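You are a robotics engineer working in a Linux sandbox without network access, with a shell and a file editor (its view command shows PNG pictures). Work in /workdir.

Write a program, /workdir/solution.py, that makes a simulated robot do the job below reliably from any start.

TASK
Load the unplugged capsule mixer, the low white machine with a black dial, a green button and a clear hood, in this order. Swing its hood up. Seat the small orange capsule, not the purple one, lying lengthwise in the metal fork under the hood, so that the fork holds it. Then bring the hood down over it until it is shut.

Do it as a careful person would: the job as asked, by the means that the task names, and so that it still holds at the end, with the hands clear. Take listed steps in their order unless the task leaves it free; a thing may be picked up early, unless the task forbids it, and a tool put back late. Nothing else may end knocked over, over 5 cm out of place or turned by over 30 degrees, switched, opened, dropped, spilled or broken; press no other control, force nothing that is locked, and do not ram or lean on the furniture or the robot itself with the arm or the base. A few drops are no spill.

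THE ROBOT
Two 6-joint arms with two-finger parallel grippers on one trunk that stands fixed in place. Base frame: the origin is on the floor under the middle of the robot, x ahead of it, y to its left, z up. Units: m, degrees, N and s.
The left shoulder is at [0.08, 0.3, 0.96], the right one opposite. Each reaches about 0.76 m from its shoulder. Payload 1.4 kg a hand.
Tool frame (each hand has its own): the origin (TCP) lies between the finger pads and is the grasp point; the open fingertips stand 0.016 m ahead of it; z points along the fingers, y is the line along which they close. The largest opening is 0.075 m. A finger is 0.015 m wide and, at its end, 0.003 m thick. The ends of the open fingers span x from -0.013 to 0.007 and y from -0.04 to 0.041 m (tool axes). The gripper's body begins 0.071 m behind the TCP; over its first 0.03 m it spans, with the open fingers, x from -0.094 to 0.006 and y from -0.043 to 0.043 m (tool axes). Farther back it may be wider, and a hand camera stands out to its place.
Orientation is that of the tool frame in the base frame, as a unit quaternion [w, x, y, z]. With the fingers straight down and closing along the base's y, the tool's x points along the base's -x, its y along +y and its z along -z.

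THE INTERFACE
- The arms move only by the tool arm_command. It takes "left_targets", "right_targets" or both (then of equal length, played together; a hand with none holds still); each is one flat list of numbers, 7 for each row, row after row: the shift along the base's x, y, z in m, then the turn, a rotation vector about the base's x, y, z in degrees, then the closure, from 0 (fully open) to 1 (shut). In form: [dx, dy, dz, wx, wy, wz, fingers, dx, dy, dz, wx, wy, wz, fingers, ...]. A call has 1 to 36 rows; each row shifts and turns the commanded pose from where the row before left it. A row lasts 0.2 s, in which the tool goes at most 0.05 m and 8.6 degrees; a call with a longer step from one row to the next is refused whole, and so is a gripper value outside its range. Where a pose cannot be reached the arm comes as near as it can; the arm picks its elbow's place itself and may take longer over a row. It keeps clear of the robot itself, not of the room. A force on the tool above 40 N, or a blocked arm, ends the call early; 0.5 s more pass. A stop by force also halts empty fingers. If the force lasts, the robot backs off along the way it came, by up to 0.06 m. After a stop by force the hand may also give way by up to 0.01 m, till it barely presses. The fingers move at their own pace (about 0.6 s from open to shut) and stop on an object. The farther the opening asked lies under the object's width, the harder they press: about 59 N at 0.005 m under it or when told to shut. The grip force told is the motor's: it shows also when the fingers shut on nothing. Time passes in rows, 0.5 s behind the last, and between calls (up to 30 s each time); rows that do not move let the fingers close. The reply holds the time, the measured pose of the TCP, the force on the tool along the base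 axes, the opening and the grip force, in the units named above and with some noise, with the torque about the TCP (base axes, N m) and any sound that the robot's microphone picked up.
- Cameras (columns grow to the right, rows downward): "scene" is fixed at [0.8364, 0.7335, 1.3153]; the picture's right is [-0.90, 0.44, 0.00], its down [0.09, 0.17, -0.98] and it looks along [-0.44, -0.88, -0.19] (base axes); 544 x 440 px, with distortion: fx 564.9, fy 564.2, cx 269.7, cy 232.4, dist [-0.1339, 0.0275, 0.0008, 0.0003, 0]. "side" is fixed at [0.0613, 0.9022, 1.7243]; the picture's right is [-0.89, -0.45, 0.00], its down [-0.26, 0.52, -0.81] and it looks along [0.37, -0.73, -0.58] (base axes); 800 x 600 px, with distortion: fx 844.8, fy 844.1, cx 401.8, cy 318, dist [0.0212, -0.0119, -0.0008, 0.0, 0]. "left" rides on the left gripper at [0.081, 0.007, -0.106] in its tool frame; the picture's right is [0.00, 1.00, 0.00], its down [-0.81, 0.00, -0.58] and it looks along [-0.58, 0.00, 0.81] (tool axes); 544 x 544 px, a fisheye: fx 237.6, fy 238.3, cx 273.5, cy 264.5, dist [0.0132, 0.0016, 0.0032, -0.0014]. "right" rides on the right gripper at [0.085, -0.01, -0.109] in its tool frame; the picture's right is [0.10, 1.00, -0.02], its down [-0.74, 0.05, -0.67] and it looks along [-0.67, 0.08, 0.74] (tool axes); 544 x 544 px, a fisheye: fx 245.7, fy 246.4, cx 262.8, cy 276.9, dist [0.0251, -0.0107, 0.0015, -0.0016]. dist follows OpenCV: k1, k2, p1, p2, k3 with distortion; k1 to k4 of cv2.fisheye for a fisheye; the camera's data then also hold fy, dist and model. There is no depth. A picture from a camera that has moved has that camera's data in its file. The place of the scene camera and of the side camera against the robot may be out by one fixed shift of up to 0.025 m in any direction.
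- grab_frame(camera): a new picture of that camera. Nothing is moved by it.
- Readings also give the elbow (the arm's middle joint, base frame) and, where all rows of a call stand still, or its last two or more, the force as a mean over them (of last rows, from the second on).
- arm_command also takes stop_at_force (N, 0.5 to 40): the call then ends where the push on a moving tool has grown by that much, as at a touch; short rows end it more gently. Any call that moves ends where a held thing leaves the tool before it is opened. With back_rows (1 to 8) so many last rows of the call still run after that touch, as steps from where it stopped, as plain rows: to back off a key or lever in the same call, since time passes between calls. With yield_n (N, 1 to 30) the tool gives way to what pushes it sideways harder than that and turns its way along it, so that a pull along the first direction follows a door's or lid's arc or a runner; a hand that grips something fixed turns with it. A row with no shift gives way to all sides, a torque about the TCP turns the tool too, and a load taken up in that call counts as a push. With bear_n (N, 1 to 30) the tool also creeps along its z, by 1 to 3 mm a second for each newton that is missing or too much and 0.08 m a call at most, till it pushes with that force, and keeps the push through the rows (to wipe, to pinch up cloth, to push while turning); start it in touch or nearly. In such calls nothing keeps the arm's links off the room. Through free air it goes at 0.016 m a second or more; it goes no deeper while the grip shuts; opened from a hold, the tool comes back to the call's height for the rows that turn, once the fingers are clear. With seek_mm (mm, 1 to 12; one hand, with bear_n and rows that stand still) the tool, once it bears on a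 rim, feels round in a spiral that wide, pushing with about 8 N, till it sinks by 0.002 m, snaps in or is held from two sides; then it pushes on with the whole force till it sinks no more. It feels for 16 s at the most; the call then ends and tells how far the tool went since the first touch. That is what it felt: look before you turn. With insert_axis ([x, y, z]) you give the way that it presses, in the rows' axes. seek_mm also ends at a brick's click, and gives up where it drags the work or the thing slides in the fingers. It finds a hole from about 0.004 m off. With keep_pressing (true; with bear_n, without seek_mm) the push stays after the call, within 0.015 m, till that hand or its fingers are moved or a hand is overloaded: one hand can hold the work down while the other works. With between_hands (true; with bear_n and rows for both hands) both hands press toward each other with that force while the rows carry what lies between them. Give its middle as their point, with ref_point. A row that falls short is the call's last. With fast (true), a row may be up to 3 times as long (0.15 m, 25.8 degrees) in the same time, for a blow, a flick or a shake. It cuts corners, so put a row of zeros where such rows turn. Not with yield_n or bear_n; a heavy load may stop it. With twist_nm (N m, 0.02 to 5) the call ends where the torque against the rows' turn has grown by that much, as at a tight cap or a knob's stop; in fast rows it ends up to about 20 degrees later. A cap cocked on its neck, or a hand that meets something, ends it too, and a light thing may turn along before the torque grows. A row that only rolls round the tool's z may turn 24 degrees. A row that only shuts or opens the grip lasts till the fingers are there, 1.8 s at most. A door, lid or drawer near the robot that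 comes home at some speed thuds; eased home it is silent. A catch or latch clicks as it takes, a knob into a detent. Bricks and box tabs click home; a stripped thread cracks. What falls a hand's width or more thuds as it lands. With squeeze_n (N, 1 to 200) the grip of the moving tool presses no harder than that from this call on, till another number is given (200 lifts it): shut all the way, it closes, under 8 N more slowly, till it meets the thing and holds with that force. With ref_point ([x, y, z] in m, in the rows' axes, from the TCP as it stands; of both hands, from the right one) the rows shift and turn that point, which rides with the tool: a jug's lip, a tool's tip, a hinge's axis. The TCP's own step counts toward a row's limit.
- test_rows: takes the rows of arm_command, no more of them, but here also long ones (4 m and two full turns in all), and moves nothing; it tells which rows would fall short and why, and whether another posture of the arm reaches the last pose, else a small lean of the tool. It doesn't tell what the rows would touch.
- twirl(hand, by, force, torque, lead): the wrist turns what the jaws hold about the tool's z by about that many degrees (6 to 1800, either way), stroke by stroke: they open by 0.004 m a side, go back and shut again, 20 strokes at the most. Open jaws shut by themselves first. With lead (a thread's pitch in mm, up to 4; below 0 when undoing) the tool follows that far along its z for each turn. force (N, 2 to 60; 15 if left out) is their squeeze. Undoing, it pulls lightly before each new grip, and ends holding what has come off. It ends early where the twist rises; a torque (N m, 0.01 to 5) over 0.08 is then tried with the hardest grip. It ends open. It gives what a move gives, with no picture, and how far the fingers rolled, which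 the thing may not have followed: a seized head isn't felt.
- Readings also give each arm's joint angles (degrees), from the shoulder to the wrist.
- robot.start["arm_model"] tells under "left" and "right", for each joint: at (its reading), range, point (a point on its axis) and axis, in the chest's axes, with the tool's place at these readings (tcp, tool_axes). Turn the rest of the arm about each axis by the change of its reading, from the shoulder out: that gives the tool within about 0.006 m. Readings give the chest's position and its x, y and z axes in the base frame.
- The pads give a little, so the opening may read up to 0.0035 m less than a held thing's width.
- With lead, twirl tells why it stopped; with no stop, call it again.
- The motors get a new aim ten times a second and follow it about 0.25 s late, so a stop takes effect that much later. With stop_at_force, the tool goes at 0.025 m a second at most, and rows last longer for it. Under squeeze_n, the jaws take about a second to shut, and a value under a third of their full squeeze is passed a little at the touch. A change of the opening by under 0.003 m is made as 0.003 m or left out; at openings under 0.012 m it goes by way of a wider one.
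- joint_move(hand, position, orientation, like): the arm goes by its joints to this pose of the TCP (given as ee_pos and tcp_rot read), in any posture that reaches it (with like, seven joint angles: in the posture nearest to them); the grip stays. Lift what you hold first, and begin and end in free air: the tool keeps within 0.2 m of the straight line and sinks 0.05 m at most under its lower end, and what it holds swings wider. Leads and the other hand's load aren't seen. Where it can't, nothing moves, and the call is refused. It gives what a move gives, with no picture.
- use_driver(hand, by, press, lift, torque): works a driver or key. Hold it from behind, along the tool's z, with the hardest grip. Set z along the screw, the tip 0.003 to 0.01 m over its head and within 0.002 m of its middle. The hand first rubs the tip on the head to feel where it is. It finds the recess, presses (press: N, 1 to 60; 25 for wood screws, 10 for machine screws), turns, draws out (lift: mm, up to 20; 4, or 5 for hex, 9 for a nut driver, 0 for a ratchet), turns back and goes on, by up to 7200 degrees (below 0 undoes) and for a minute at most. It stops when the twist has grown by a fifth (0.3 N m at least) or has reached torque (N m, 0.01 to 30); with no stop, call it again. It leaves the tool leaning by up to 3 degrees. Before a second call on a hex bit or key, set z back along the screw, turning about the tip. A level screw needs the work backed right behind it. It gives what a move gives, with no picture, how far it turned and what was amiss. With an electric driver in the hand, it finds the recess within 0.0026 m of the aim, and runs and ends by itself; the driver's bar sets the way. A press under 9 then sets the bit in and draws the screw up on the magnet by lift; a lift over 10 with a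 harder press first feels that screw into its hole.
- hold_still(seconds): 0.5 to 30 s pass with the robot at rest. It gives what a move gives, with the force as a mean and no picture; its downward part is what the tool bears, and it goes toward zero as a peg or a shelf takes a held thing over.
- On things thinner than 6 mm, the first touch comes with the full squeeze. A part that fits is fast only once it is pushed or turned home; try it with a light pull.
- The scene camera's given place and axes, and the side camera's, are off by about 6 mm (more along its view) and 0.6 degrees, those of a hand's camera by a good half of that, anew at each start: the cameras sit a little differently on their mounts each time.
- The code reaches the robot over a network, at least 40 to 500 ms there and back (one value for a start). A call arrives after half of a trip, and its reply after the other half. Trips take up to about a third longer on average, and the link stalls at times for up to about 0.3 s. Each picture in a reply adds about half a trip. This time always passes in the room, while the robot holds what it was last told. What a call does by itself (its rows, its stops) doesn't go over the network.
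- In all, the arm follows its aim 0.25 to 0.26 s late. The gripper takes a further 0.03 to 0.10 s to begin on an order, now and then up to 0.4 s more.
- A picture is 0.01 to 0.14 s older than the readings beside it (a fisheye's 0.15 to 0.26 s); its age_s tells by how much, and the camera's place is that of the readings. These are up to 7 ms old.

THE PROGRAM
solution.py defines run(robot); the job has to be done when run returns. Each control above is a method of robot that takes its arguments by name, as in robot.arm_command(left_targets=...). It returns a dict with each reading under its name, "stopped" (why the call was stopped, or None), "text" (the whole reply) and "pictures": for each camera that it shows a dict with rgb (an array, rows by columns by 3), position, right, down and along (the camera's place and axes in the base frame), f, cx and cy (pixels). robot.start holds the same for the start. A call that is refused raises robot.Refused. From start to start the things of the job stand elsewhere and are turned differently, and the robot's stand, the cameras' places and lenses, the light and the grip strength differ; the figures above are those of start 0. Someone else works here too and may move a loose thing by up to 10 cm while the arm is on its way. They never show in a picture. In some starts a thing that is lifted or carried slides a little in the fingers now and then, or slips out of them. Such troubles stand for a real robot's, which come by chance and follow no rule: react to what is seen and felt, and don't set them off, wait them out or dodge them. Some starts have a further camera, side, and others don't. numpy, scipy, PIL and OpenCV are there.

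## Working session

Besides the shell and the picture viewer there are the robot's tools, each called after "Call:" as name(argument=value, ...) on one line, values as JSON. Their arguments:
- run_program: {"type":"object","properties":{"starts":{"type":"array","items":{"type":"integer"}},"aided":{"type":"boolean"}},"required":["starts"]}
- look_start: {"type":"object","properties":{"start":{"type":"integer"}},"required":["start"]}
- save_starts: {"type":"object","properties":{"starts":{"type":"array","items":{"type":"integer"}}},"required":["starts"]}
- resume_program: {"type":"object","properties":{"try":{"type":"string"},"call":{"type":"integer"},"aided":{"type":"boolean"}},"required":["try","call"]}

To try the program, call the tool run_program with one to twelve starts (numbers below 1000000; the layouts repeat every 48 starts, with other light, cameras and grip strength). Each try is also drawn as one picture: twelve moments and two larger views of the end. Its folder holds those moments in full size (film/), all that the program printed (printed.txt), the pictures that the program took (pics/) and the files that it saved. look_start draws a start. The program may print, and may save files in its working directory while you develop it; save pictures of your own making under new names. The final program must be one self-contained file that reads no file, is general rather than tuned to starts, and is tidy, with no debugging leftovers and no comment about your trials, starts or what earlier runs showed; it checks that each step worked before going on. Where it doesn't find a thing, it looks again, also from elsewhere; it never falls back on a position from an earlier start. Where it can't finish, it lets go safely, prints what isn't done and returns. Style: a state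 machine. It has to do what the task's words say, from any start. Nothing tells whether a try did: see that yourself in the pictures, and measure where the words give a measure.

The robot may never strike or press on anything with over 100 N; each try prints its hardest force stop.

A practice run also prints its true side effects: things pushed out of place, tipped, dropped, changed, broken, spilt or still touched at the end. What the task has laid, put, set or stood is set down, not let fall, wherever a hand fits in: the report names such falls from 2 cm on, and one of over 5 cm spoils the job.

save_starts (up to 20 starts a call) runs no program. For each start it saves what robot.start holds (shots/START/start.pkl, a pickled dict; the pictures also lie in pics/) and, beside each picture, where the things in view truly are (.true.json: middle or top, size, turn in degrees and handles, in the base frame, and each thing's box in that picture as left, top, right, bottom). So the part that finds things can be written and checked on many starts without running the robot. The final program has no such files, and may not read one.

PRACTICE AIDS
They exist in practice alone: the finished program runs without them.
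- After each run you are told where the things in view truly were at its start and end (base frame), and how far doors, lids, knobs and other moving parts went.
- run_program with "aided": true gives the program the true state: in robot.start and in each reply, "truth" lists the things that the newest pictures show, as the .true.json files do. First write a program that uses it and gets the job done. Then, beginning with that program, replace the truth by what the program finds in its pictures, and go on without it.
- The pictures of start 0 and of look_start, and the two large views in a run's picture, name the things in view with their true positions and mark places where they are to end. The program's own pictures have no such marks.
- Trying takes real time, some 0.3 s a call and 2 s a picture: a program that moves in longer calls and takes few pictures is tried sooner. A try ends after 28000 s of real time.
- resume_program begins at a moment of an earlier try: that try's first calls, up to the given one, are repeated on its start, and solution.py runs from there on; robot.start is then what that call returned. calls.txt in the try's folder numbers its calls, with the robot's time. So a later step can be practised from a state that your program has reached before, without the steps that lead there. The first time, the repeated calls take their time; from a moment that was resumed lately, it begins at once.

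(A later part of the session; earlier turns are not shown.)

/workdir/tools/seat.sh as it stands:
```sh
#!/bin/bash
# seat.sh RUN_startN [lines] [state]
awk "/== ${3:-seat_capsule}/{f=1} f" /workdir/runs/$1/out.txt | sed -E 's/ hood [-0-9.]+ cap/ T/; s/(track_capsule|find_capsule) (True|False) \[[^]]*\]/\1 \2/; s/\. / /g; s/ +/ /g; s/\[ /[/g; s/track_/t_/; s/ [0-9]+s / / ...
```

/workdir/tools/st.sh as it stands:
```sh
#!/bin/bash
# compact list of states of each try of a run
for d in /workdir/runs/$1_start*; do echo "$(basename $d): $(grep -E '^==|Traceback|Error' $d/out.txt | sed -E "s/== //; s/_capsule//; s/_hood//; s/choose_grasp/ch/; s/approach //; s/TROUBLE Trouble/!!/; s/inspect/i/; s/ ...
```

Call:
run_program(starts=[52,54,56,58,59,63,64,67,68,70,71,72], aided=true)

```text
start 52: the program ran to its end; ended at 194 s after 136 calls; force stops 0; side effects: none; picture: runs/017_start52/film.png
truly, at the start (base frame, m): mixer hood middle [0.59, 0.185, 0.99], turned to -0.0 degrees (shut 0.0, open 100.0); cement capsule middle [0.541, -0.015, 0.864], turned 151.0 degrees; mixer fork inside top [0.589, 0.185, 0.964], turned -85.0 degrees; mixer start button middle [0.491, 0.116, 0.903], slid to -0.0 (shut 0.0, open 0.003); cement capsule middle [0.652, -0.213, 0.864], turned -85.0 degrees; capsule mixer middle [0.588, 0.184, 0.907], turned -85.0 degrees; mixer fork middle [0.593, 0.185, 0.964], slid to 0.0 (shut -0.005, open 0.005); brace top drawer middle [0.661, -0.196, 0.723], slid to -0.0 (shut 0.0, open 0.36); dappen dish middle [0.733, -0.225, 0.871], turned -85.0 degrees; root canal top drawer middle [0.615, 0.367, 0.723], slid to 0.0 (shut 0.0, open 0.36); composite syringe middle [0.646, 0.472, 0.864], turned -85.0 degrees;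 rinse cup middle [0.809, -0.289, 0.897], turned -85.0 degrees; brace third drawer middle [0.661, -0.196, 0.584], slid to 0.0 (shut 0.0, open 0.36); rinse cup middle [0.798, -0.4, 0.897], turned -85.0 degrees; root canal third drawer middle [0.615, 0.367, 0.584], slid to 0.0 (shut 0.0, open 0.36)
truly, at the end (base frame, m): mixer hood middle [0.59, 0.185, 0.99], turned to -0.0 degrees (shut 0.0, open 100.0); cement capsule middle [0.589, 0.185, 0.972], turned 93.0 degrees; mixer fork inside top [0.589, 0.185, 0.964], turned -86.0 degrees; mixer time dial middle [0.473, 0.228, 0.903], turned to 0.0 degrees (shut 0.0, open 140.0); mixer fork middle [0.593, 0.185, 0.964], slid to 0.0 (shut -0.005, open 0.005); mixer start button middle [0.49, 0.117, 0.903], slid to -0.0 (shut 0.0, open 0.003); capsule mixer middle [0.588, 0.185, 0.907], turned -86.0 degrees; cement capsule middle [0.652, -0.213, 0.864], turned -85.0 degrees; composite syringe middle [0.646, 0.472, 0.864], turned -85.0 degrees; dappen dish middle [0.733, -0.225, 0.871], turned -85.0 degrees; capsule mixer cord middle [0.758, 0.222, 0.881]
truly, parts that move: mixer hood turns from 0 (shut) to 100 (open) degrees: -0 at the start, -0 to 90.9 on the way, -0 at the end; mixer start button slides from 0 (shut) to 3 (open) mm: -0 at the start, -0 to -0 on the way, -0 at the end; mixer fork slides from -5 (shut) to 5 (open) mm: 0 at the start, 0 to 0.2 on the way, 0 at the end; brace top drawer slides from 0 (shut) to 360 (open) mm: -0 at the start, -0 to -0 on the way, -0 at the end; root canal top drawer slides from 0 (shut) to 360 (open) mm: 0 at the start, 0 to 0 on the way, 0 at the end; brace third drawer slides from 0 (shut) to 360 (open) mm: 0 at the start, 0 to 0 on the way, 0 at the end; root canal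 third drawer slides from 0 (shut) to 360 (open) mm: 0 at the start, 0 to 0 on the way, 0 at the end; mixer time dial turns from 0 (shut) to 140 (open) degrees: 0 at the start, 0 to 0 on the way, 0 at the end
The capsule is seated and the hood is shut.

start 54: the program ran to its end; ended at 349 s after 276 calls; force stops 0; side effects: none; picture: runs/017_start54/film.png
truly, at the start (base frame, m): mixer hood middle [0.65, 0.14, 0.998], turned to -0.0 degrees (shut 0.0, open 100.0); cement capsule middle [0.546, -0.132, 0.872], turned 134.0 degrees; mixer fork inside top [0.649, 0.14, 0.972], turned -92.0 degrees; mixer start button middle [0.544, 0.084, 0.911], slid to -0.0 (shut 0.0, open 0.003); cement capsule middle [0.666, -0.273, 0.872], turned -92.0 degrees; capsule mixer middle [0.648, 0.14, 0.915], turned -92.0 degrees; mixer fork middle [0.653, 0.14, 0.972], slid to 0.0 (shut -0.005, open 0.005); brace top drawer middle [0.677, -0.246, 0.73], slid to -0.0 (shut 0.0, open 0.36); root canal top drawer middle [0.696, 0.319, 0.73], slid to 0.0 (shut 0.0, open 0.36); dappen dish middle [0.746, -0.283, 0.879], turned -92.0 degrees; composite syringe middle [0.738, 0.419, 0.872], turned -92.0 degrees; brace third drawer middle [0.677, -0.246, 0.592], slid to 0.0 (shut 0.0, open 0.36); root canal third drawer middle [0.696, 0.319, 0.592], slid to 0.0 (shut 0.0, open 0.36); rinse cup middle [0.814, -0.355, 0.905], turned -92.0 degrees; rinse cup middle [0.79, -0.465, 0.905], turned -92.0 degrees; capsule mixer cord middle [0.825, 0.157, 0.888]
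truly, at the end (base frame, m): mixer hood middle [0.651, 0.14, 0.998], turned to -0.0 degrees (shut 0.0, open 100.0); cement capsule middle [0.652, 0.138, 0.98], turned 89.0 degrees; mixer fork inside top [0.65, 0.14, 0.972], turned -92.0 degrees; mixer time dial middle [0.54, 0.196, 0.911], turned to 0.0 degrees (shut 0.0, open 140.0); mixer start button middle [0.544, 0.084, 0.911], slid to -0.0 (shut 0.0, open 0.003); mixer fork middle [0.653, 0.14, 0.972], slid to -0.0 (shut -0.005, open 0.005); capsule mixer middle [0.649, 0.14, 0.915], turned -92.0 degrees; cement capsule middle [0.666, -0.273, 0.872], turned -92.0 degrees; dappen dish middle [0.746, -0.283, 0.879], turned -92.0 degrees; composite syringe middle [0.738, 0.419, 0.872], turned -92.0 degrees
truly, parts that move: mixer hood turns from 0 (shut) to 100 (open) degrees: -0 at the start, -0 to 90.1 on the way, -0 at the end; mixer start button slides from 0 (shut) to 3 (open) mm: -0 at the start, -0 to -0 on the way, -0 at the end; mixer fork slides from -5 (shut) to 5 (open) mm: 0 at the start, -0.2 to 0.2 on the way, -0 at the end; brace top drawer slides from 0 (shut) to 360 (open) mm: -0 at the start, -0 to -0 on the way, -0 at the end; root canal top drawer slides from 0 (shut) to 360 (open) mm: 0 at the start, 0 to 0 on the way, 0 at the end; brace third drawer slides from 0 (shut) to 360 (open) mm: 0 at the start, 0 to 0 on the way, 0 at the end; root canal third drawer slides from 0 (shut) to 360 (open) mm: 0 at the start, 0 to 0 on the way, 0 at the end; mixer time dial turns from 0 (shut) to 140 (open) degrees: 0 at the start, 0 to 0 on the way, 0 at the end
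choose_grasp: no hand gets at the capsule
The capsule is seated and the hood is shut.

start 56: the program ran to its end; ended at 295 s after 160 calls; force stops 0; side effects: none; picture: runs/017_start56/film.png
truly, at the start (base frame, m): mixer hood middle [0.616, 0.144, 0.995], turned to -0.0 degrees (shut 0.0, open 100.0); cement capsule middle [0.583, -0.026, 0.87], turned -102.0 degrees; mixer fork inside top [0.615, 0.144, 0.97], turned -90.0 degrees; cement capsule middle [0.476, -0.176, 0.87], turned -90.0 degrees; mixer time dial middle [0.503, 0.196, 0.909], turned to 0.0 degrees (shut 0.0, open 140.0); mixer start button middle [0.512, 0.084, 0.908], slid to -0.0 (shut 0.0, open 0.003); capsule mixer middle [0.614, 0.144, 0.913], turned -90.0 degrees; mixer fork middle [0.619, 0.144, 0.97], slid to 0.0 (shut -0.005, open 0.005); root canal top drawer middle [0.656, 0.324, 0.728], slid to 0.0 (shut 0.0, open 0.36); brace top drawer middle [0.656, -0.241, 0.728], slid to -0.0 (shut 0.0, open 0.36); composite syringe middle [0.696, 0.426, 0.87], turned -90.0 degrees; dappen dish middle [0.725, -0.276, 0.877], turned -90.0 degrees; root canal third drawer middle [0.656, 0.324, 0.59], slid to 0.0 (shut 0.0, open 0.36); brace third drawer middle [0.656, -0.241, 0.59], slid to 0.0 (shut 0.0, open 0.36); rinse cup middle [0.795, -0.346, 0.903], turned -90.0 degrees; rinse cup middle [0.775, -0.456, 0.903], turned -90.0 degrees
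truly, at the end (base frame, m): mixer hood middle [0.617, 0.144, 0.995], turned to -0.0 degrees (shut 0.0, open 100.0); cement capsule middle [0.616, 0.143, 0.977], turned -93.0 degrees; mixer fork inside top [0.616, 0.144, 0.97], turned -90.0 degrees; mixer time dial middle [0.504, 0.197, 0.909], turned to 0.0 degrees (shut 0.0, open 140.0); cement capsule middle [0.476, -0.176, 0.87], turned -90.0 degrees; mixer fork middle [0.619, 0.144, 0.97], slid to 0.0 (shut -0.005, open 0.005); mixer start button middle [0.512, 0.084, 0.909], slid to -0.0 (shut 0.0, open 0.003); capsule mixer middle [0.615, 0.144, 0.913], turned -90.0 degrees; composite syringe middle [0.696, 0.426, 0.87], turned -90.0 degrees; dappen dish middle [0.725, -0.276, 0.877], turned -90.0 degrees
truly, parts that move: mixer hood turns from 0 (shut) to 100 (open) degrees: -0 at the start, -0 to 88.5 on the way, -0 at the end; mixer time dial turns from 0 (shut) to 140 (open) degrees: 0 at the start, 0 to 0 on the way, 0 at the end; mixer start button slides from 0 (shut) to 3 (open) mm: -0 at the start, -0 to -0 on the way, -0 at the end; mixer fork slides from -5 (shut) to 5 (open) mm: 0 at the start, 0 to 0.2 on the way, 0 at the end; root canal top drawer slides from 0 (shut) to 360 (open) mm: 0 at the start, 0 to 0 on the way, 0 at the end; brace top drawer slides from 0 (shut) to 360 (open) mm: -0 at the start, -0 to -0 on the way, -0 at the end; root canal third drawer slides from 0 (shut) to 360 (open) mm: 0 at the start, 0 to 0 on the way, 0 at the end; brace third drawer slides from 0 (shut) to 360 (open) mm: 0 at the start, 0 to 0 on the way, 0 at the end
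The capsule is seated and the hood is shut.

start 58: the program ran to its end; ended at 199 s after 139 calls; force stops 0; side effects: none; picture: runs/017_start58/film.png
truly, at the start (base frame, m): mixer hood middle [0.617, 0.206, 0.987], turned to -0.0 degrees (shut 0.0, open 100.0); cement capsule middle [0.591, -0.082, 0.862], turned -51.0 degrees; mixer fork inside top [0.616, 0.206, 0.962], turned -84.0 degrees; mixer time dial middle [0.499, 0.246, 0.901], turned to 0.0 degrees (shut 0.0, open 140.0); mixer start button middle [0.519, 0.136, 0.9], slid to -0.0 (shut 0.0, open 0.003); capsule mixer middle [0.615, 0.206, 0.905], turned -84.0 degrees; mixer fork middle [0.619, 0.206, 0.962], slid to 0.0 (shut -0.005, open 0.005); cement capsule middle [0.688, -0.197, 0.862], turned -84.0 degrees; root canal top drawer middle [0.637, 0.389, 0.72], slid to 0.0 (shut 0.0, open 0.36); composite syringe middle [0.666, 0.495, 0.862], turned -84.0 degrees; brace top drawer middle [0.696, -0.173, 0.72], slid to -0.0 (shut 0.0, open 0.36); dappen dish middle [0.769, -0.2, 0.869], turned -84.0 degrees; root canal third drawer middle [0.637, 0.389, 0.582], slid to 0.0 (shut 0.0, open 0.36); capsule mixer cord middle [0.794, 0.23, 0.878]; control vial middle [0.781, 0.455, 0.882], turned -84.0 degrees; brace third drawer middle [0.696, -0.173, 0.582], slid to 0.0 (shut 0.0, open 0.36)
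truly, at the end (base frame, m): mixer hood middle [0.617, 0.206, 0.987], turned to -0.0 degrees (shut 0.0, open 100.0); cement capsule middle [0.618, 0.208, 0.969], turned -83.0 degrees; mixer fork inside top [0.616, 0.206, 0.962], turned -84.0 degrees; mixer time dial middle [0.499, 0.246, 0.901], turned to 0.0 degrees (shut 0.0, open 140.0); mixer fork middle [0.62, 0.206, 0.962], slid to 0.0 (shut -0.005, open 0.005); mixer start button middle [0.519, 0.136, 0.901], slid to -0.0 (shut 0.0, open 0.003); capsule mixer middle [0.615, 0.206, 0.905], turned -84.0 degrees; cement capsule middle [0.688, -0.197, 0.862], turned -84.0 degrees; composite syringe middle [0.666, 0.495, 0.862], turned -84.0 degrees
truly, parts that move: mixer hood turns from 0 (shut) to 100 (open) degrees: -0 at the start, -0 to 90.4 on the way, -0 at the end; mixer time dial turns from 0 (shut) to 140 (open) degrees: 0 at the start, 0 to 0 on the way, 0 at the end; mixer start button slides from 0 (shut) to 3 (open) mm: -0 at the start, -0 to -0 on the way, -0 at the end; mixer fork slides from -5 (shut) to 5 (open) mm: 0 at the start, -0.1 to 0.1 on the way, 0 at the end; root canal top drawer slides from 0 (shut) to 360 (open) mm: 0 at the start, 0 to 0 on the way, 0 at the end; brace top drawer slides from 0 (shut) to 360 (open) mm: -0 at the start, -0 to -0 on the way, -0 at the end; root canal third drawer slides from 0 (shut) to 360 (open) mm: 0 at the start, 0 to 0 on the way, 0 at the end; brace third drawer slides from 0 (shut) to 360 (open) mm: 0 at the start, 0 to 0 on the way, 0 at the end
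The capsule is seated and the hood is shut.

start 59: the program ran to its end; ended at 253 s after 144 calls; force stops 0; side effects: none; picture: runs/017_start59/film.png
truly, at the start (base frame, m): mixer hood middle [0.651, 0.159, 0.985], turned to -0.0 degrees (shut 0.0, open 100.0); cement capsule middle [0.638, -0.136, 0.859], turned 144.0 degrees; mixer fork inside top [0.65, 0.159, 0.959], turned -95.0 degrees; mixer time dial middle [0.544, 0.221, 0.898], turned to 0.0 degrees (shut 0.0, open 140.0); mixer start button middle [0.541, 0.109, 0.898], slid to -0.0 (shut 0.0, open 0.003); cement capsule middle [0.642, -0.254, 0.859], turned -95.0 degrees; capsule mixer middle [0.649, 0.159, 0.902], turned -95.0 degrees; mixer fork middle [0.654, 0.159, 0.959], slid to 0.0 (shut -0.005, open 0.005); brace top drawer middle [0.655, -0.228, 0.718], slid to -0.0 (shut 0.0, open 0.36); dappen dish middle [0.721, -0.269, 0.866], turned -95.0 degrees; root canal top drawer middle [0.707, 0.335, 0.718], slid to 0.0 (shut 0.0, open 0.36); composite syringe middle [0.756, 0.433, 0.859], turned -95.0 degrees; rinse cup middle [0.755, -0.453, 0.892], turned -95.0 degrees; rinse cup middle [0.785, -0.345, 0.892], turned -95.0 degrees; brace third drawer middle [0.655, -0.228, 0.579], slid to 0.0 (shut 0.0, open 0.36); composite test block middle [0.818, -0.198, 0.86], turned -90.0 degrees
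truly, at the end (base frame, m): mixer hood middle [0.651, 0.159, 0.985], turned to -0.0 degrees (shut 0.0, open 100.0); cement capsule middle [0.651, 0.159, 0.967], turned 81.0 degrees; mixer fork inside top [0.651, 0.159, 0.959], turned -95.0 degrees; mixer time dial middle [0.544, 0.222, 0.898], turned to 0.0 degrees (shut 0.0, open 140.0); mixer start button middle [0.542, 0.109, 0.898], slid to -0.0 (shut 0.0, open 0.003); mixer fork middle [0.654, 0.159, 0.959], slid to -0.0 (shut -0.005, open 0.005); capsule mixer middle [0.65, 0.16, 0.902], turned -95.0 degrees; cement capsule middle [0.642, -0.254, 0.859], turned -95.0 degrees; dappen dish middle [0.721, -0.269, 0.866], turned -95.0 degrees
truly, parts that move: mixer hood turns from 0 (shut) to 100 (open) degrees: -0 at the start, -0 to 90.3 on the way, -0 at the end; mixer time dial turns from 0 (shut) to 140 (open) degrees: 0 at the start, 0 to 0 on the way, 0 at the end; mixer start button slides from 0 (shut) to 3 (open) mm: -0 at the start, -0 to -0 on the way, -0 at the end; mixer fork slides from -5 (shut) to 5 (open) mm: 0 at the start, -0.1 to 0.2 on the way, -0 at the end; brace top drawer slides from 0 (shut) to 360 (open) mm: -0 at the start, -0 to -0 on the way, -0 at the end; root canal top drawer slides from 0 (shut) to 360 (open) mm: 0 at the start, 0 to 0 on the way, 0 at the end; brace third drawer slides from 0 (shut) to 360 (open) mm: 0 at the start, 0 to 0 on the way, 0 at the end; spore incubator power switch turns from -25 (shut) to 25 (open) degrees: -25 at the start, -25 to -25 on the way, -25 at the end
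The capsule is seated and the hood is shut.

start 63: the program ran to its end; ended at 236 s after 141 calls; force stops 0; side effects: none; picture: runs/017_start63/film.png
truly, at the start (base frame, m): mixer hood middle [0.651, 0.108, 0.984], turned to -0.0 degrees (shut 0.0, open 100.0); cement capsule middle [0.594, -0.131, 0.858], turned -148.0 degrees; mixer fork inside top [0.65, 0.108, 0.958], turned -93.0 degrees; mixer time dial middle [0.541, 0.166, 0.897], turned to 0.0 degrees (shut 0.0, open 140.0); cement capsule middle [0.66, -0.265, 0.858], turned -93.0 degrees; mixer start button middle [0.543, 0.054, 0.897], slid to -0.0 (shut 0.0, open 0.003); capsule mixer middle [0.649, 0.108, 0.901], turned -93.0 degrees; brace top drawer middle [0.67, -0.279, 0.717], slid to -0.0 (shut 0.0, open 0.36); mixer fork middle [0.654, 0.108, 0.959], slid to 0.0 (shut -0.005, open 0.005); dappen dish middle [0.737, -0.318, 0.865], turned -93.0 degrees; root canal top drawer middle [0.701, 0.285, 0.717], slid to 0.0 (shut 0.0, open 0.36); composite syringe middle [0.746, 0.385, 0.859], turned -93.0 degrees; brace third drawer middle [0.67, -0.279, 0.578], slid to 0.0 (shut 0.0, open 0.36); rinse cup middle [0.803, -0.391, 0.891], turned -93.0 degrees; rinse cup middle [0.777, -0.5, 0.891], turned -93.0 degrees; root canal third drawer middle [0.701, 0.285, 0.578], slid to 0.0 (shut 0.0, open 0.36)
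truly, at the end (base frame, m): mixer hood middle [0.651, 0.108, 0.984], turned to -0.0 degrees (shut 0.0, open 100.0); cement capsule middle [0.653, 0.109, 0.966], turned -93.0 degrees; mixer fork inside top [0.65, 0.108, 0.958], turned -93.0 degrees; mixer time dial middle [0.541, 0.166, 0.897], turned to 0.0 degrees (shut 0.0, open 140.0); mixer start button middle [0.543, 0.054, 0.897], slid to -0.0 (shut 0.0, open 0.003); mixer fork middle [0.654, 0.108, 0.959], slid to -0.0 (shut -0.005, open 0.005); cement capsule middle [0.66, -0.265, 0.858], turned -93.0 degrees; capsule mixer middle [0.649, 0.108, 0.901], turned -93.0 degrees; dappen dish middle [0.737, -0.318, 0.865], turned -93.0 degrees; composite syringe middle [0.746, 0.385, 0.859], turned -93.0 degrees
truly, parts that move: mixer hood turns from 0 (shut) to 100 (open) degrees: -0 at the start, -0 to 89 on the way, -0 at the end; mixer time dial turns from 0 (shut) to 140 (open) degrees: 0 at the start, 0 to 0 on the way, 0 at the end; mixer start button slides from 0 (shut) to 3 (open) mm: -0 at the start, -0 to -0 on the way, -0 at the end; brace top drawer slides from 0 (shut) to 360 (open) mm: -0 at the start, -0 to -0 on the way, -0 at the end; mixer fork slides from -5 (shut) to 5 (open) mm: 0 at the start, 0 to 0.1 on the way, -0 at the end; root canal top drawer slides from 0 (shut) to 360 (open) mm: 0 at the start, 0 to 0 on the way, 0 at the end; brace third drawer slides from 0 (shut) to 360 (open) mm: 0 at the start, 0 to 0 on the way, 0 at the end; root canal third drawer slides from 0 (shut) to 360 (open) mm: 0 at the start, 0 to 0 on the way, 0 at the end
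The capsule is seated and the hood is shut.

start 64: the program ran to its end; ended at 228 s after 150 calls; force stops 0; side effects: none; picture: runs/017_start64/film.png
truly, at the start (base frame, m): mixer hood middle [0.654, 0.137, 0.993], turned to -0.0 degrees (shut 0.0, open 100.0); cement capsule middle [0.553, -0.111, 0.867], turned -3.0 degrees; mixer fork inside top [0.653, 0.137, 0.967], turned -93.0 degrees; cement capsule middle [0.494, -0.176, 0.867], turned -93.0 degrees; mixer time dial middle [0.543, 0.194, 0.906], turned to 0.0 degrees (shut 0.0, open 140.0); mixer start button middle [0.547, 0.082, 0.906], slid to -0.0 (shut 0.0, open 0.003); capsule mixer middle [0.652, 0.137, 0.91], turned -93.0 degrees; mixer fork middle [0.657, 0.137, 0.967], slid to 0.0 (shut -0.005, open 0.005); brace top drawer middle [0.676, -0.249, 0.726], slid to -0.0 (shut 0.0, open 0.36); root canal top drawer middle [0.702, 0.315, 0.726], slid to 0.0 (shut 0.0, open 0.36); dappen dish middle [0.744, -0.287, 0.874], turned -93.0 degrees; composite syringe middle [0.746, 0.415, 0.867], turned -93.0 degrees; brace third drawer middle [0.676, -0.249, 0.587], slid to 0.0 (shut 0.0, open 0.36); rinse cup middle [0.811, -0.36, 0.9], turned -93.0 degrees; rinse cup middle [0.786, -0.469, 0.9], turned -93.0 degrees; root canal third drawer middle [0.702, 0.315, 0.587], slid to 0.0 (shut 0.0, open 0.36)
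truly, at the end (base frame, m): mixer hood middle [0.654, 0.137, 0.993], turned to -0.0 degrees (shut 0.0, open 100.0); cement capsule middle [0.652, 0.137, 0.975], turned 86.0 degrees; mixer fork inside top [0.653, 0.137, 0.967], turned -93.0 degrees; mixer time dial middle [0.544, 0.194, 0.906], turned to 0.0 degrees (shut 0.0, open 140.0); cement capsule middle [0.494, -0.176, 0.867], turned -93.0 degrees; mixer start button middle [0.547, 0.082, 0.906], slid to -0.0 (shut 0.0, open 0.003); mixer fork middle [0.657, 0.137, 0.967], slid to -0.0 (shut -0.005, open 0.005); capsule mixer middle [0.652, 0.137, 0.91], turned -93.0 degrees; dappen dish middle [0.744, -0.287, 0.874], turned -93.0 degrees
truly, parts that move: mixer hood turns from 0 (shut) to 100 (open) degrees: -0 at the start, -0 to 89.7 on the way, -0 at the end; mixer time dial turns from 0 (shut) to 140 (open) degrees: 0 at the start, 0 to 0 on the way, 0 at the end; mixer start button slides from 0 (shut) to 3 (open) mm: -0 at the start, -0 to -0 on the way, -0 at the end; mixer fork slides from -5 (shut) to 5 (open) mm: 0 at the start, -0.1 to 0.1 on the way, -0 at the end; brace top drawer slides from 0 (shut) to 360 (open) mm: -0 at the start, -0 to -0 on the way, -0 at the end; root canal top drawer slides from 0 (shut) to 360 (open) mm: 0 at the start, 0 to 0 on the way, 0 at the end; brace third drawer slides from 0 (shut) to 360 (open) mm: 0 at the start, 0 to 0 on the way, 0 at the end; root canal third drawer slides from 0 (shut) to 360 (open) mm: 0 at the start, 0 to 0 on the way, 0 at the end
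The capsule is seated and the hood is shut.

start 67: the program ran to its end; ended at 255 s after 140 calls; force stops 0; side effects: none; picture: runs/017_start67/film.png
truly, at the start (base frame, m): mixer hood middle [0.621, 0.093, 0.992], turned to -0.0 degrees (shut 0.0, open 100.0); cement capsule middle [0.488, -0.159, 0.866], turned -166.0 degrees; mixer fork inside top [0.62, 0.093, 0.966], turned -95.0 degrees; cement capsule middle [0.442, -0.213, 0.866], turned -95.0 degrees; mixer time dial middle [0.513, 0.154, 0.905], turned to 0.0 degrees (shut 0.0, open 140.0); brace top drawer middle [0.627, -0.294, 0.725], slid to -0.0 (shut 0.0, open 0.36); mixer start button middle [0.512, 0.042, 0.905], slid to -0.0 (shut 0.0, open 0.003); dappen dish middle [0.693, -0.335, 0.873], turned -95.0 degrees; capsule mixer middle [0.619, 0.093, 0.91], turned -95.0 degrees; mixer fork middle [0.624, 0.092, 0.967], slid to 0.0 (shut -0.005, open 0.005); root canal top drawer middle [0.676, 0.269, 0.725], slid to 0.0 (shut 0.0, open 0.36); composite syringe middle [0.724, 0.367, 0.867], turned -95.0 degrees; brace third drawer middle [0.627, -0.294, 0.587], slid to 0.0 (shut 0.0, open 0.36); rinse cup middle [0.757, -0.411, 0.9], turned -95.0 degrees; composite test block middle [0.79, -0.263, 0.867], turned -90.0 degrees; rinse cup middle [0.728, -0.519, 0.9], turned -95.0 degrees
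truly, at the end (base frame, m): mixer hood middle [0.621, 0.093, 0.992], turned to -0.0 degrees (shut 0.0, open 100.0); cement capsule middle [0.623, 0.094, 0.974], turned -96.0 degrees; mixer fork inside top [0.62, 0.093, 0.966], turned -95.0 degrees; cement capsule middle [0.442, -0.213, 0.866], turned -95.0 degrees; mixer time dial middle [0.513, 0.154, 0.905], turned to 0.0 degrees (shut 0.0, open 140.0); mixer fork middle [0.624, 0.092, 0.967], slid to 0.0 (shut -0.005, open 0.005); mixer start button middle [0.512, 0.042, 0.905], slid to -0.0 (shut 0.0, open 0.003); capsule mixer middle [0.619, 0.093, 0.91], turned -95.0 degrees; dappen dish middle [0.693, -0.335, 0.873], turned -95.0 degrees; composite syringe middle [0.724, 0.367, 0.867], turned -95.0 degrees; rinse cup middle [0.757, -0.411, 0.9], turned -95.0 degrees
truly, parts that move: mixer hood turns from 0 (shut) to 100 (open) degrees: -0 at the start, -0 to 90.4 on the way, -0 at the end; mixer time dial turns from 0 (shut) to 140 (open) degrees: 0 at the start, 0 to 0 on the way, 0 at the end; brace top drawer slides from 0 (shut) to 360 (open) mm: -0 at the start, -0 to -0 on the way, -0 at the end; mixer start button slides from 0 (shut) to 3 (open) mm: -0 at the start, -0 to -0 on the way, -0 at the end; mixer fork slides from -5 (shut) to 5 (open) mm: 0 at the start, -0.1 to 0.3 on the way, 0 at the end; root canal top drawer slides from 0 (shut) to 360 (open) mm: 0 at the start, 0 to 0 on the way, 0 at the end; brace third drawer slides from 0 (shut) to 360 (open) mm: 0 at the start, 0 to 0 on the way, 0 at the end; spore incubator power switch turns from -25 (shut) to 25 (open) degrees: -25 at the start, -25 to -25 on the way, -25 at the end
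The capsule is seated and the hood is shut.

start 68: the program ran to its end; ended at 221 s after 129 calls; force stops 0; side effects: none; picture: runs/017_start68/film.png
truly, at the start (base frame, m): mixer hood middle [0.648, 0.093, 0.985], turned to -0.0 degrees (shut 0.0, open 100.0); cement capsule middle [0.655, -0.257, 0.859], turned -169.0 degrees; mixer fork inside top [0.647, 0.093, 0.959], turned -93.0 degrees; mixer time dial middle [0.538, 0.151, 0.898], turned to 0.0 degrees (shut 0.0, open 140.0); cement capsule middle [0.608, -0.226, 0.859], turned -93.0 degrees; mixer start button middle [0.54, 0.039, 0.898], slid to -0.0 (shut 0.0, open 0.003); brace top drawer middle [0.666, -0.294, 0.717], slid to -0.0 (shut 0.0, open 0.36); capsule mixer middle [0.646, 0.093, 0.902], turned -93.0 degrees; mixer fork middle [0.651, 0.093, 0.959], slid to 0.0 (shut -0.005, open 0.005); dappen dish middle [0.733, -0.333, 0.866], turned -93.0 degrees; root canal top drawer middle [0.698, 0.27, 0.717], slid to 0.0 (shut 0.0, open 0.36); composite syringe middle [0.743, 0.37, 0.859], turned -93.0 degrees; brace third drawer middle [0.666, -0.294, 0.579], slid to 0.0 (shut 0.0, open 0.36); rinse cup middle [0.799, -0.406, 0.892], turned -93.0 degrees; root canal third drawer middle [0.698, 0.27, 0.579], slid to 0.0 (shut 0.0, open 0.36); composite test block middle [0.828, -0.258, 0.86], turned -88.0 degrees
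truly, at the end (base frame, m): mixer hood middle [0.648, 0.093, 0.985], turned to -0.0 degrees (shut 0.0, open 100.0); cement capsule middle [0.648, 0.094, 0.967], turned -94.0 degrees; mixer fork inside top [0.647, 0.093, 0.959], turned -93.0 degrees; mixer time dial middle [0.538, 0.151, 0.898], turned to 0.0 degrees (shut 0.0, open 140.0); cement capsule middle [0.608, -0.226, 0.859], turned -93.0 degrees; mixer fork middle [0.651, 0.093, 0.959], slid to 0.0 (shut -0.005, open 0.005); mixer start button middle [0.54, 0.039, 0.898], slid to -0.0 (shut 0.0, open 0.003); capsule mixer middle [0.646, 0.093, 0.902], turned -93.0 degrees; dappen dish middle [0.733, -0.333, 0.866], turned -93.0 degrees; composite syringe middle [0.743, 0.37, 0.859], turned -93.0 degrees
truly, parts that move: mixer hood turns from 0 (shut) to 100 (open) degrees: -0 at the start, -0 to 89.6 on the way, -0 at the end; mixer time dial turns from 0 (shut) to 140 (open) degrees: 0 at the start, 0 to 0 on the way, 0 at the end; mixer start button slides from 0 (shut) to 3 (open) mm: -0 at the start, -0 to -0 on the way, -0 at the end; brace top drawer slides from 0 (shut) to 360 (open) mm: -0 at the start, -0 to -0 on the way, -0 at the end; mixer fork slides from -5 (shut) to 5 (open) mm: 0 at the start, 0 to 0.2 on the way, 0 at the end; root canal top drawer slides from 0 (shut) to 360 (open) mm: 0 at the start, 0 to 0 on the way, 0 at the end; brace third drawer slides from 0 (shut) to 360 (open) mm: 0 at the start, 0 to 0 on the way, 0 at the end; root canal third drawer slides from 0 (shut) to 360 (open) mm: 0 at the start, 0 to 0 on the way, 0 at the end
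The capsule is seated and the hood is shut.

start 70: the program ran to its end; ended at 408 s after 241 calls; force stops 0; side effects: none; picture: runs/017_start70/film.png
truly, at the start (base frame, m): mixer hood middle [0.634, 0.102, 0.989], turned to -0.0 degrees (shut 0.0, open 100.0); cement capsule middle [0.673, -0.348, 0.863], turned -76.0 degrees; mixer fork inside top [0.633, 0.102, 0.963], turned -89.0 degrees; mixer time dial middle [0.521, 0.153, 0.902], turned to 0.0 degrees (shut 0.0, open 140.0); mixer start button middle [0.53, 0.041, 0.902], slid to -0.0 (shut 0.0, open 0.003); cement capsule middle [0.668, -0.41, 0.863], turned -89.0 degrees; capsule mixer middle [0.632, 0.102, 0.906], turned -89.0 degrees; root canal top drawer middle [0.672, 0.282, 0.722], slid to 0.0 (shut 0.0, open 0.36); mixer fork middle [0.637, 0.102, 0.963], slid to 0.0 (shut -0.005, open 0.005); composite syringe middle [0.711, 0.385, 0.863], turned -89.0 degrees; brace top drawer middle [0.678, -0.283, 0.722], slid to -0.0 (shut 0.0, open 0.36); dappen dish middle [0.748, -0.317, 0.87], turned -89.0 degrees; root canal third drawer middle [0.672, 0.282, 0.583], slid to 0.0 (shut 0.0, open 0.36); brace third drawer middle [0.678, -0.283, 0.583], slid to 0.0 (shut 0.0, open 0.36); control vial middle [0.821, 0.334, 0.881], turned -89.0 degrees; rinse cup middle [0.818, -0.386, 0.896], turned -89.0 degrees
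truly, at the end (base frame, m): mixer hood middle [0.634, 0.102, 0.989], turned to -0.0 degrees (shut 0.0, open 100.0); cement capsule middle [0.635, 0.1, 0.971], turned -89.0 degrees; mixer fork inside top [0.634, 0.102, 0.963], turned -89.0 degrees; mixer time dial middle [0.521, 0.153, 0.902], turned to 0.0 degrees (shut 0.0, open 140.0); mixer fork middle [0.637, 0.102, 0.963], slid to -0.0 (shut -0.005, open 0.005); mixer start button middle [0.53, 0.041, 0.902], slid to -0.0 (shut 0.0, open 0.003); capsule mixer middle [0.633, 0.102, 0.906], turned -89.0 degrees; cement capsule middle [0.668, -0.41, 0.863], turned -89.0 degrees; composite syringe middle [0.711, 0.385, 0.863], turned -89.0 degrees; dappen dish middle [0.748, -0.317, 0.87], turned -89.0 degrees
truly, parts that move: mixer hood turns from 0 (shut) to 100 (open) degrees: -0 at the start, -0 to 90.2 on the way, -0 at the end; mixer time dial turns from 0 (shut) to 140 (open) degrees: 0 at the start, 0 to 0 on the way, 0 at the end; mixer start button slides from 0 (shut) to 3 (open) mm: -0 at the start, -0 to -0 on the way, -0 at the end; root canal top drawer slides from 0 (shut) to 360 (open) mm: 0 at the start, 0 to 0 on the way, 0 at the end; mixer fork slides from -5 (shut) to 5 (open) mm: 0 at the start, -0.1 to 0.2 on the way, -0 at the end; brace top drawer slides from 0 (shut) to 360 (open) mm: -0 at the start, -0 to -0 on the way, -0 at the end; root canal third drawer slides from 0 (shut) to 360 (open) mm: 0 at the start, 0 to 0 on the way, 0 at the end; brace third drawer slides from 0 (shut) to 360 (open) mm: 0 at the start, 0 to 0 on the way, 0 at the end
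seat_capsule: the capsule does not enter the fork
The capsule is seated and the hood is shut.

start 71: the program ran to its end; ended at 220 s after 128 calls; force stops 0; side effects: none; picture: runs/017_start71/film.png
truly, at the start (base frame, m): mixer hood middle [0.62, 0.114, 0.994], turned to -0.0 degrees (shut 0.0, open 100.0); cement capsule middle [0.53, -0.058, 0.868], turned -79.0 degrees; mixer fork inside top [0.619, 0.114, 0.968], turned -95.0 degrees; cement capsule middle [0.493, -0.197, 0.868], turned -95.0 degrees; mixer time dial middle [0.512, 0.175, 0.907], turned to 0.0 degrees (shut 0.0, open 140.0); mixer start button middle [0.51, 0.063, 0.907], slid to -0.0 (shut 0.0, open 0.003); brace top drawer middle [0.626, -0.273, 0.727], slid to -0.0 (shut 0.0, open 0.36); capsule mixer middle [0.618, 0.114, 0.911], turned -95.0 degrees; dappen dish middle [0.692, -0.314, 0.875], turned -95.0 degrees; mixer fork middle [0.622, 0.113, 0.969], slid to 0.0 (shut -0.005, open 0.005); root canal top drawer middle [0.675, 0.29, 0.727], slid to 0.0 (shut 0.0, open 0.36); composite syringe middle [0.723, 0.388, 0.869], turned -95.0 degrees; rinse cup middle [0.756, -0.39, 0.902], turned -95.0 degrees; brace third drawer middle [0.626, -0.273, 0.589], slid to 0.0 (shut 0.0, open 0.36); rinse cup middle [0.727, -0.498, 0.902], turned -95.0 degrees; composite test block middle [0.789, -0.242, 0.869], turned -90.0 degrees
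truly, at the end (base frame, m): mixer hood middle [0.62, 0.114, 0.994], turned to -0.0 degrees (shut 0.0, open 100.0); cement capsule middle [0.621, 0.114, 0.976], turned -94.0 degrees; mixer fork inside top [0.619, 0.114, 0.968], turned -95.0 degrees; mixer time dial middle [0.512, 0.175, 0.907], turned to 0.0 degrees (shut 0.0, open 140.0); cement capsule middle [0.493, -0.197, 0.868], turned -95.0 degrees; mixer fork middle [0.622, 0.113, 0.969], slid to 0.0 (shut -0.005, open 0.005); mixer start button middle [0.51, 0.063, 0.907], slid to -0.0 (shut 0.0, open 0.003); capsule mixer middle [0.618, 0.114, 0.911], turned -95.0 degrees; dappen dish middle [0.692, -0.314, 0.875], turned -95.0 degrees; composite syringe middle [0.723, 0.388, 0.869], turned -95.0 degrees; rinse cup middle [0.756, -0.39, 0.902], turned -95.0 degrees; rinse cup middle [0.727, -0.498, 0.902], turned -95.0 degrees
truly, parts that move: mixer hood turns from 0 (shut) to 100 (open) degrees: -0 at the start, -0 to 89.3 on the way, -0 at the end; mixer time dial turns from 0 (shut) to 140 (open) degrees: 0 at the start, 0 to 0 on the way, 0 at the end; mixer start button slides from 0 (shut) to 3 (open) mm: -0 at the start, -0 to -0 on the way, -0 at the end; brace top drawer slides from 0 (shut) to 360 (open) mm: -0 at the start, -0 to -0 on the way, -0 at the end; mixer fork slides from -5 (shut) to 5 (open) mm: 0 at the start, -0.1 to 0.1 on the way, 0 at the end; root canal top drawer slides from 0 (shut) to 360 (open) mm: 0 at the start, 0 to 0 on the way, 0 at the end; brace third drawer slides from 0 (shut) to 360 (open) mm: 0 at the start, 0 to 0 on the way, 0 at the end; spore incubator power switch turns from -25 (shut) to 25 (open) degrees: -25 at the start, -25 to -25 on the way, -25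 at the end
leave_capsule: the left arm does not reach
The capsule is seated and the hood is shut.

start 72: the program ran to its end; ended at 388 s after 281 calls; force stops 0; side effects: none; picture: runs/017_start72/film.png
truly, at the start (base frame, m): mixer hood middle [0.606, 0.16, 0.983], turned to -0.0 degrees (shut 0.0, open 100.0); cement capsule middle [0.66, -0.056, 0.858], turned -145.0 degrees; mixer fork inside top [0.605, 0.16, 0.958], turned -89.0 degrees; mixer start button middle [0.502, 0.099, 0.896], slid to -0.0 (shut 0.0, open 0.003); capsule mixer middle [0.604, 0.16, 0.901], turned -89.0 degrees; mixer fork middle [0.609, 0.16, 0.958], slid to 0.0 (shut -0.005, open 0.005); cement capsule middle [0.642, -0.21, 0.858], turned -89.0 degrees; root canal top drawer middle [0.642, 0.341, 0.716], slid to 0.0 (shut 0.0, open 0.36); brace top drawer middle [0.652, -0.224, 0.716], slid to -0.0 (shut 0.0, open 0.36); composite syringe middle [0.68, 0.444, 0.858], turned -89.0 degrees; dappen dish middle [0.722, -0.258, 0.865], turned -89.0 degrees; root canal third drawer middle [0.642, 0.341, 0.578], slid to 0.0 (shut 0.0, open 0.36); capsule mixer cord middle [0.781, 0.187, 0.874]; rinse cup middle [0.794, -0.327, 0.891], turned -89.0 degrees; rinse cup middle [0.775, -0.437, 0.891], turned -89.0 degrees; control vial middle [0.791, 0.394, 0.876], turned -89.0 degrees
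truly, at the end (base frame, m): mixer hood middle [0.606, 0.16, 0.983], turned to -0.0 degrees (shut 0.0, open 100.0); cement capsule middle [0.604, 0.161, 0.965], turned -89.0 degrees; mixer fork inside top [0.605, 0.16, 0.958], turned -89.0 degrees; mixer time dial middle [0.492, 0.21, 0.897], turned to 0.0 degrees (shut 0.0, open 140.0); mixer fork middle [0.609, 0.16, 0.958], slid to 0.0 (shut -0.005, open 0.005); mixer start button middle [0.503, 0.099, 0.897], slid to -0.0 (shut 0.0, open 0.003); capsule mixer middle [0.604, 0.16, 0.901], turned -89.0 degrees; cement capsule middle [0.642, -0.21, 0.858], turned -89.0 degrees; composite syringe middle [0.68, 0.444, 0.858], turned -89.0 degrees; dappen dish middle [0.722, -0.258, 0.865], turned -89.0 degrees
truly, parts that move: mixer hood turns from 0 (shut) to 100 (open) degrees: -0 at the start, -0 to 90.6 on the way, -0 at the end; mixer start button slides from 0 (shut) to 3 (open) mm: -0 at the start, -0 to -0 on the way, -0 at the end; mixer fork slides from -5 (shut) to 5 (open) mm: 0 at the start, -0.1 to 0.3 on the way, 0 at the end; root canal top drawer slides from 0 (shut) to 360 (open) mm: 0 at the start, 0 to 0 on the way, 0 at the end; brace top drawer slides from 0 (shut) to 360 (open) mm: -0 at the start, -0 to -0 on the way, -0 at the end; root canal third drawer slides from 0 (shut) to 360 (open) mm: 0 at the start, 0 to 0 on the way, 0 at the end; brace third drawer slides from 0 (shut) to 360 (open) mm: 0 at the start, 0 to 0 on the way, 0 at the end; mixer time dial turns from 0 (shut) to 140 (open) degrees: 0 at the start, 0 to 0 on the way, 0 at the end
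seat_capsule: the capsule does not enter the fork
The capsule is seated and the hood is shut.
```

```bash
cd /workdir && tools/st.sh 017; tools/seat.sh 017_start71 16 leave_capsule | cut -c1-140
```

```text
017_start52: OPEN (l 0 40 az -26)|pick|relay|(l -90 40 az 32)| DONE
017_start54: OPEN (r 90 40 az 43)|pick|relay|(l 90 47 az -3)|pick|seat|leave|check_seat|!!(no hand gets at the capsule)|recover|i|locate|check_seat|(l -90 50 az -2)|pick|relay|(l -90 47 az -30)| DONE
017_start56: OPEN (r 0 47 az 78)|pick|relay|(l 90 47 az -35)|(r 180 40 az 68)|pick|relay|(l 90 40 az -36)| DONE
017_start58: OPEN (r 90 40 az 39)|pick|relay|(l 90 40 az 2)| DONE
017_start59: OPEN (r -90 40 az 52)|pick|relay|(l -90 40 az -1)| DONE
017_start63: OPEN (r 0 40 az 33)|pick|relay|(l 90 44 az -37)|(l 90 50 az -42)| DONE
017_start64: OPEN (r 0 40 az -1)|pick|relay|(l -90 35 az -41)|(l -90 44 az -36)| DONE
017_start67: OPEN (l 90 44 az -75)|(r 180 40 az 9)|pick|relay|(l 90 47 az -40)| DONE
017_start68: OPEN (r 0 40 az 10)|pick|relay|(l 90 47 az -38)| DONE
017_start70: OPEN (r 90 44 az 19)|pick|relay|(l 90 44 az -9)|pick|seat|!!(the capsule does not enter the fork)|recover|i|locate|(l -90 44 az -18)|(l 90 44 az -4)| DONE
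017_start71: OPEN (l 90 40 az 11)|pick|seat|leave|!!(the left arm does not reach)|recover|i|locate|check_seat|i|lower|i|recover|
017_start72: OPEN (r 0 50 az 33)|pick|relay|(l 90 40 az -48)|pick|seat|!!(the capsule does not enter the fork)|recover|i|locate|(l 90 40 az 4)| DONE
== leave_capsule 
 82 l 1 tip [5.5 0.4 114.3] err [-1.4 -0.1 0.6] F [-6.5 1.6 -1.2] push [-0 -0 -0.5] T [-2 -0 119.] -91.0 1
 83 l grip 39.0 -> 32.9 0.0 T [-2 -0 119.] -91.0 2
 84 l grip 0 -> 32.4 14.2 T [-2 -0 119.] -91.0 2
 85 l 1 tip [5.7 0.5 114.4] err [-1.1 -0 -1.3] F [-9.3 2.7 -0.3] T [-2 -0 119.] -91.0 1
 86 l 1 tip [5.7 0.5 114.5] err [-1.1 -0 -1.2] F [-8.1 2.2 0.1] T [-2 -0 119.] -91.0 1
 87 l 1 tip [5.7 0.5 114.5] err [-1.1 0 -1.2] F [-8.6 3.2 0.2] T [-2 -0 119.] -91.0 1
 88 l 1 tip [7.9 0.6 119.4] err [1.1 -0.1 3.7] F [-1.8 0.5 -1.6] T [1 0 123.] -91.0 2
 89 l grip 39.0 -> 39.3 0.1 T [2 0 115.] -89.0 0
 89 l grip 39.0 -> 39.3 0.1 T [2 0 115.] -89.0 0
== TROUBLE Trouble('the left arm does not reach')
== recover 
 90 l 6 tip [-18.8 1.6 147.5] err [-0.7 0.7 -0.4] F [-3.6 2.2 -2.7] T [2 0 115.] -89.0 0
== inspect 
 91 l 8 tip [-138.8 -1.6 198.3] err [1 -1.7 3.3] F [4 -1.5 2.7] T [2 0 115.] -89.0 0
 92 l grip 75.0 -> 75.0 0.1 T [2 0 115.] -89.0 0
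```

```bash
cd /workdir && tools/seat.sh 017_start70 75 seat_capsule | sed -E 's/F \[[^]]*\]//; s/push \[[^]]*\]//; s/t_capsule //' | awk '/tip/{sub(/ T .*/,""); printf "%s", $0; next} {print}' | cut -c1-170
```

```text
== sea
 79 l 15 tip [-57.3 2.8 148.4] err [-1.4 2.2 -1.7]  81 True -87 held [1.9 -0.5 11.9] [-91 -2 138.] rel [-63.2 -1.2 154.8] T [-62 -1 155.] -91.0 6
 82 l 5 tip [-25 0.9 135.9] err [1 0.4 0.7]  83 True -86 held [1.9 -0.5 11.8] [-91 -3 138.] rel [-29.4 0.9 140.5] T [-28 0 141.] -91.0 7
 84 l 4 tip [-6.1 0.1 125 ] err [1 -0.4 -0.1]  85 True -85 held [1.8 -0.5 12 ] [-92 -4 137.] rel [-10.2 -0.3 129.8] T [-9 -1 129.] -91.0 6
 86 l 6 tip [-6.4 0 118 ] err [-1.2 -0.5 2.8]   87 True -84 held [1.5 -0.5 11.8] [-92 -4 138.] rel [-10.3 -0.5 123 ] T [-10 -1 122.] -92.0 6
 87 t_mixer False [638.7 104.3 856.2] 1.1 hood 88.3
 88 l 3 tip [-5.6 0 117.4] err [-2.9 -0.6 2.5]   89 True -84 held [1.4 -0.5 11.9] [-93 -5 139.] rel [-9.5 -0.6 122.5] T [-9 -1 122.] -92.0 6
 90 l 4 tip [-3.8 -1 118 ] err [-3.3 -1.6 3.2]   91 True -83 held [1.4 -0.5 11.9] [-93 -6 138.] rel [-7.8 -1.3 123.1] T [-7 -1 122.] -92.0 6
 91 t_mixer False [638.5 104.5 856.1] 1.1 hood 88.3
 92 l 4 tip [-1.4 -1.1 118.1] err [-3.5 -1.6 3.3]   93 True -83 held [1.4 -0.5 12 ] [-94 -6 139.] rel [-5.3 -1.6 123 ] T [-5 -2 122.] -92.0 6
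 93 t_mixer False [638.5 104.5 856.1] 1.1 hood 88.3
 94 l 4 tip [0.8 -1.2 116.8] err [-3.7 -1.8 1.9]   95 True -81 held [1.3 -0.5 12.2] [-94 -6 139.] rel [-2.8 -1.9 121.6] T [-3 -2 121.] -92.0 6
 96 l 4 tip [3.9 -1.6 118 ] err [-3 -2.1 3 ]   97 True -81 held [1.2 -0.5 12.4] [-95 -7 140.] rel [0.3 -2 122.5] T [-0 -2 121.] -92.0 6
 98 l 4 tip [5.4 -1.6 117.4] err [-3.7 -2.2 2.4]   99 True -81 held [1.2 -0.5 12.8] [-94 -8 140.] rel [2.5 -2 122.1] T [2 -2 121.] -92.0 6
 100 l 4 tip [8.3 -1.3 118.2] err [-2.9 -1.9 2.9]   101 True -80 held [1 -0.5 13.1] [-94 -8 140.] rel [5.6 -1.8 122.7] T [4 -2 121.] -92.0 6
 102 l 4 tip [10.8 -1.5 117.9] err [-2.6 -2.1 2.6]   103 True -80 held [0.8 -0.6 13.3] [-95 -8 140.] rel [8.1 -2 122.6] T [6 -2 121.] -92.0 6
 104 l 4 tip [12.6 -1 118 ] err [-3.1 -1.6 2.7]   105 True -79 held [0.8 -0.6 13.4] [-95 -9 140.] rel [10 -1.6 122.8] T [8 -2 121.] -92.0 6
 106 l 2 tip [11.7 0.1 123.8] err [-0.8 1.5 -3.4]   107 l 5 tip [-12.5 -1.5 124.1] err [0.5 -2.1 -1.3]  108 True -79 held [1 -0.6 13.3] [-95 -9 139.] rel [-15.3 -1.8 128.
 109 l 4 tip [-10.9 -0.1 117.2] err [-0.2 -0.6 1.7]   110 True -78 held [0.8 -0.6 13.5] [-96 -9 140.] rel [-13.1 -0.9 121.6] T [-13 -1 122.] -91.0 6
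 111 l 2 tip [-9.8 1.2 117.9] err [-1.4 0.6 2.5]   112 True -78 held [0.8 -0.6 13.4] [-96 -9 141.] rel [-12.1 0.5 122.4] T [-13 -1 122.] -91.0 6
 113 l 3 tip [-8.8 -0 117.8] err [-2.7 -0.7 2.5]   114 True -78 held [0.8 -0.6 13.8] [-96 -9 141.] rel [-10.5 -0.7 122.1] T [-12 -1 122.] -92.0 4
 114 t_mixer False [638.2 104.7 855.9] 1.2 hood 88.4
 115 l 3 tip [-7.6 -0 117.6] err [-3.7 -0.7 2.1]   116 True -77 held [0.5 -0.6 13.7] [-96 -10 140.] rel [-9.5 -0.9 122.4] T [-11 -1 122.] -92.0 4
 116 t_mixer False [638.2 104.7 855.9] 1.2 hood 88.4
 117 l 4 tip [-4.2 -0.8 117.6] err [-2.7 -1.5 2.4]   118 True -77 held [0.4 -0.6 13.5] [-96 -10 139.] rel [-6.2 -1.7 122.4] T [-7 -2 122.] -92.0 4
 119 l 4 tip [-2.5 -1 118.5] err [-3.5 -1.7 3.4]   120 True -77 held [0.3 -0.6 13.4] [-96 -10 140.] rel [-4.2 -1.8 123.5] T [-6 -2 122.] -92.0 4
 120 t_mixer False [638.2 104.8 855.9] 1.2 hood 88.4
 121 l 4 tip [-0.8 -1 118.4] err [-4.4 -1.7 3.5]   122 True -78 held [0.5 -0.6 13.6] [-96 -10 141.] rel [-2.7 -1.7 123.1] T [-4 -2 122.] -92.0 4
 123 l 4 tip [2.8 -1.4 117.9] err [-3.3 -2.1 2.7]   124 True -78 held [0.5 -0.6 13.8] [-96 -10 141.] rel [1 -2 122.4] T [-1 -3 122.] -92.0 4
 124 t_mixer False [638.2 104.8 855.9] 1.2 hood 88.4
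 125 l 4 tip [4.7 -0.5 117.8] err [-3.8 -1.3 2.5]   126 True -78 held [0.5 -0.7 13.7] [-96 -10 141.] rel [3.1 -1.3 122.1] T [1 -2 121.] -92.0 4
 127 l 4 tip [7.1 -0.4 118.1] err [-3.9 -1.1 2.9]   128 True -77 held [0.3 -0.7 13.9] [-96 -11 141.] rel [5.5 -1.3 122.5] T [3 -1 122.] -92.0 4
 129 l 4 tip [9.4 -0.6 117.8] err [-3.8 -1.4 2.5]   130 True -77 held [0.3 -0.7 14.1] [-96 -10 142.] rel [8.2 -1.2 122.2] T [6 -2 122.] -92.0 4
 131 l 2 tip [10.2 0.6 126 ] err [0.6 1.2 -0.9]   132 l 4 tip [-7.6 -0.1 125.7] err [0.4 -0.8 0.4]  133 True -77 held [0.3 -0.7 14.1] [-96 -10 141.] rel [-9.1 -0.9 129.6]
 134 l 5 tip [-9.6 1.2 117.5] err [-3.7 0.5 2 ]   135 True -77 held [0.4 -0.7 14.3] [-96 -11 141.] rel [-10.6 -0.1 121.8] T [-12 0 122.] -91.0 4
 136 l 4 tip [-5.7 1.6 116.3] err [-2.3 0.9 0.7]   137 True -77 held [0.9 -0.7 14.6] [-97 -10 140.] rel [-7 0.5 120 ] T [-9 -1 122.] -91.0 4
 137 t_mixer False [638.2 104.7 855.9] 1.2 hood 88.3
 138 l 3 tip [-3.3 0.9 116.4] err [-2.4 0.2 0.2]   139 True -77 held [0.1 -0.7 13.9] [-96 -10 140.] rel [-4.9 0.1 121.6] T [-7 -2 122.] -92.0 4
 139 t_mixer False [638.2 104.7 855.9] 1.2 hood 88.3
 140 l 3 tip [-0.4 0.4 116.7] err [-2 -0.4 1.6]   141 True -76 held [0.2 -0.7 13.9] [-97 -10 140.] rel [-2 -0.4 121.4] T [-4 -2 122.] -92.0 4
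 142 l 3 tip [2.1 -0.9 117.5] err [-2.1 -1.7 2.4]   143 True -77 held [0.1 -0.7 13.8] [-97 -10 140.] rel [0.3 -1.4 122.3] T [-2 -2 121.] -92.0 4
 144 l 3 tip [4 -0.7 117.6] err [-2.7 -1.4 2.6]  
```

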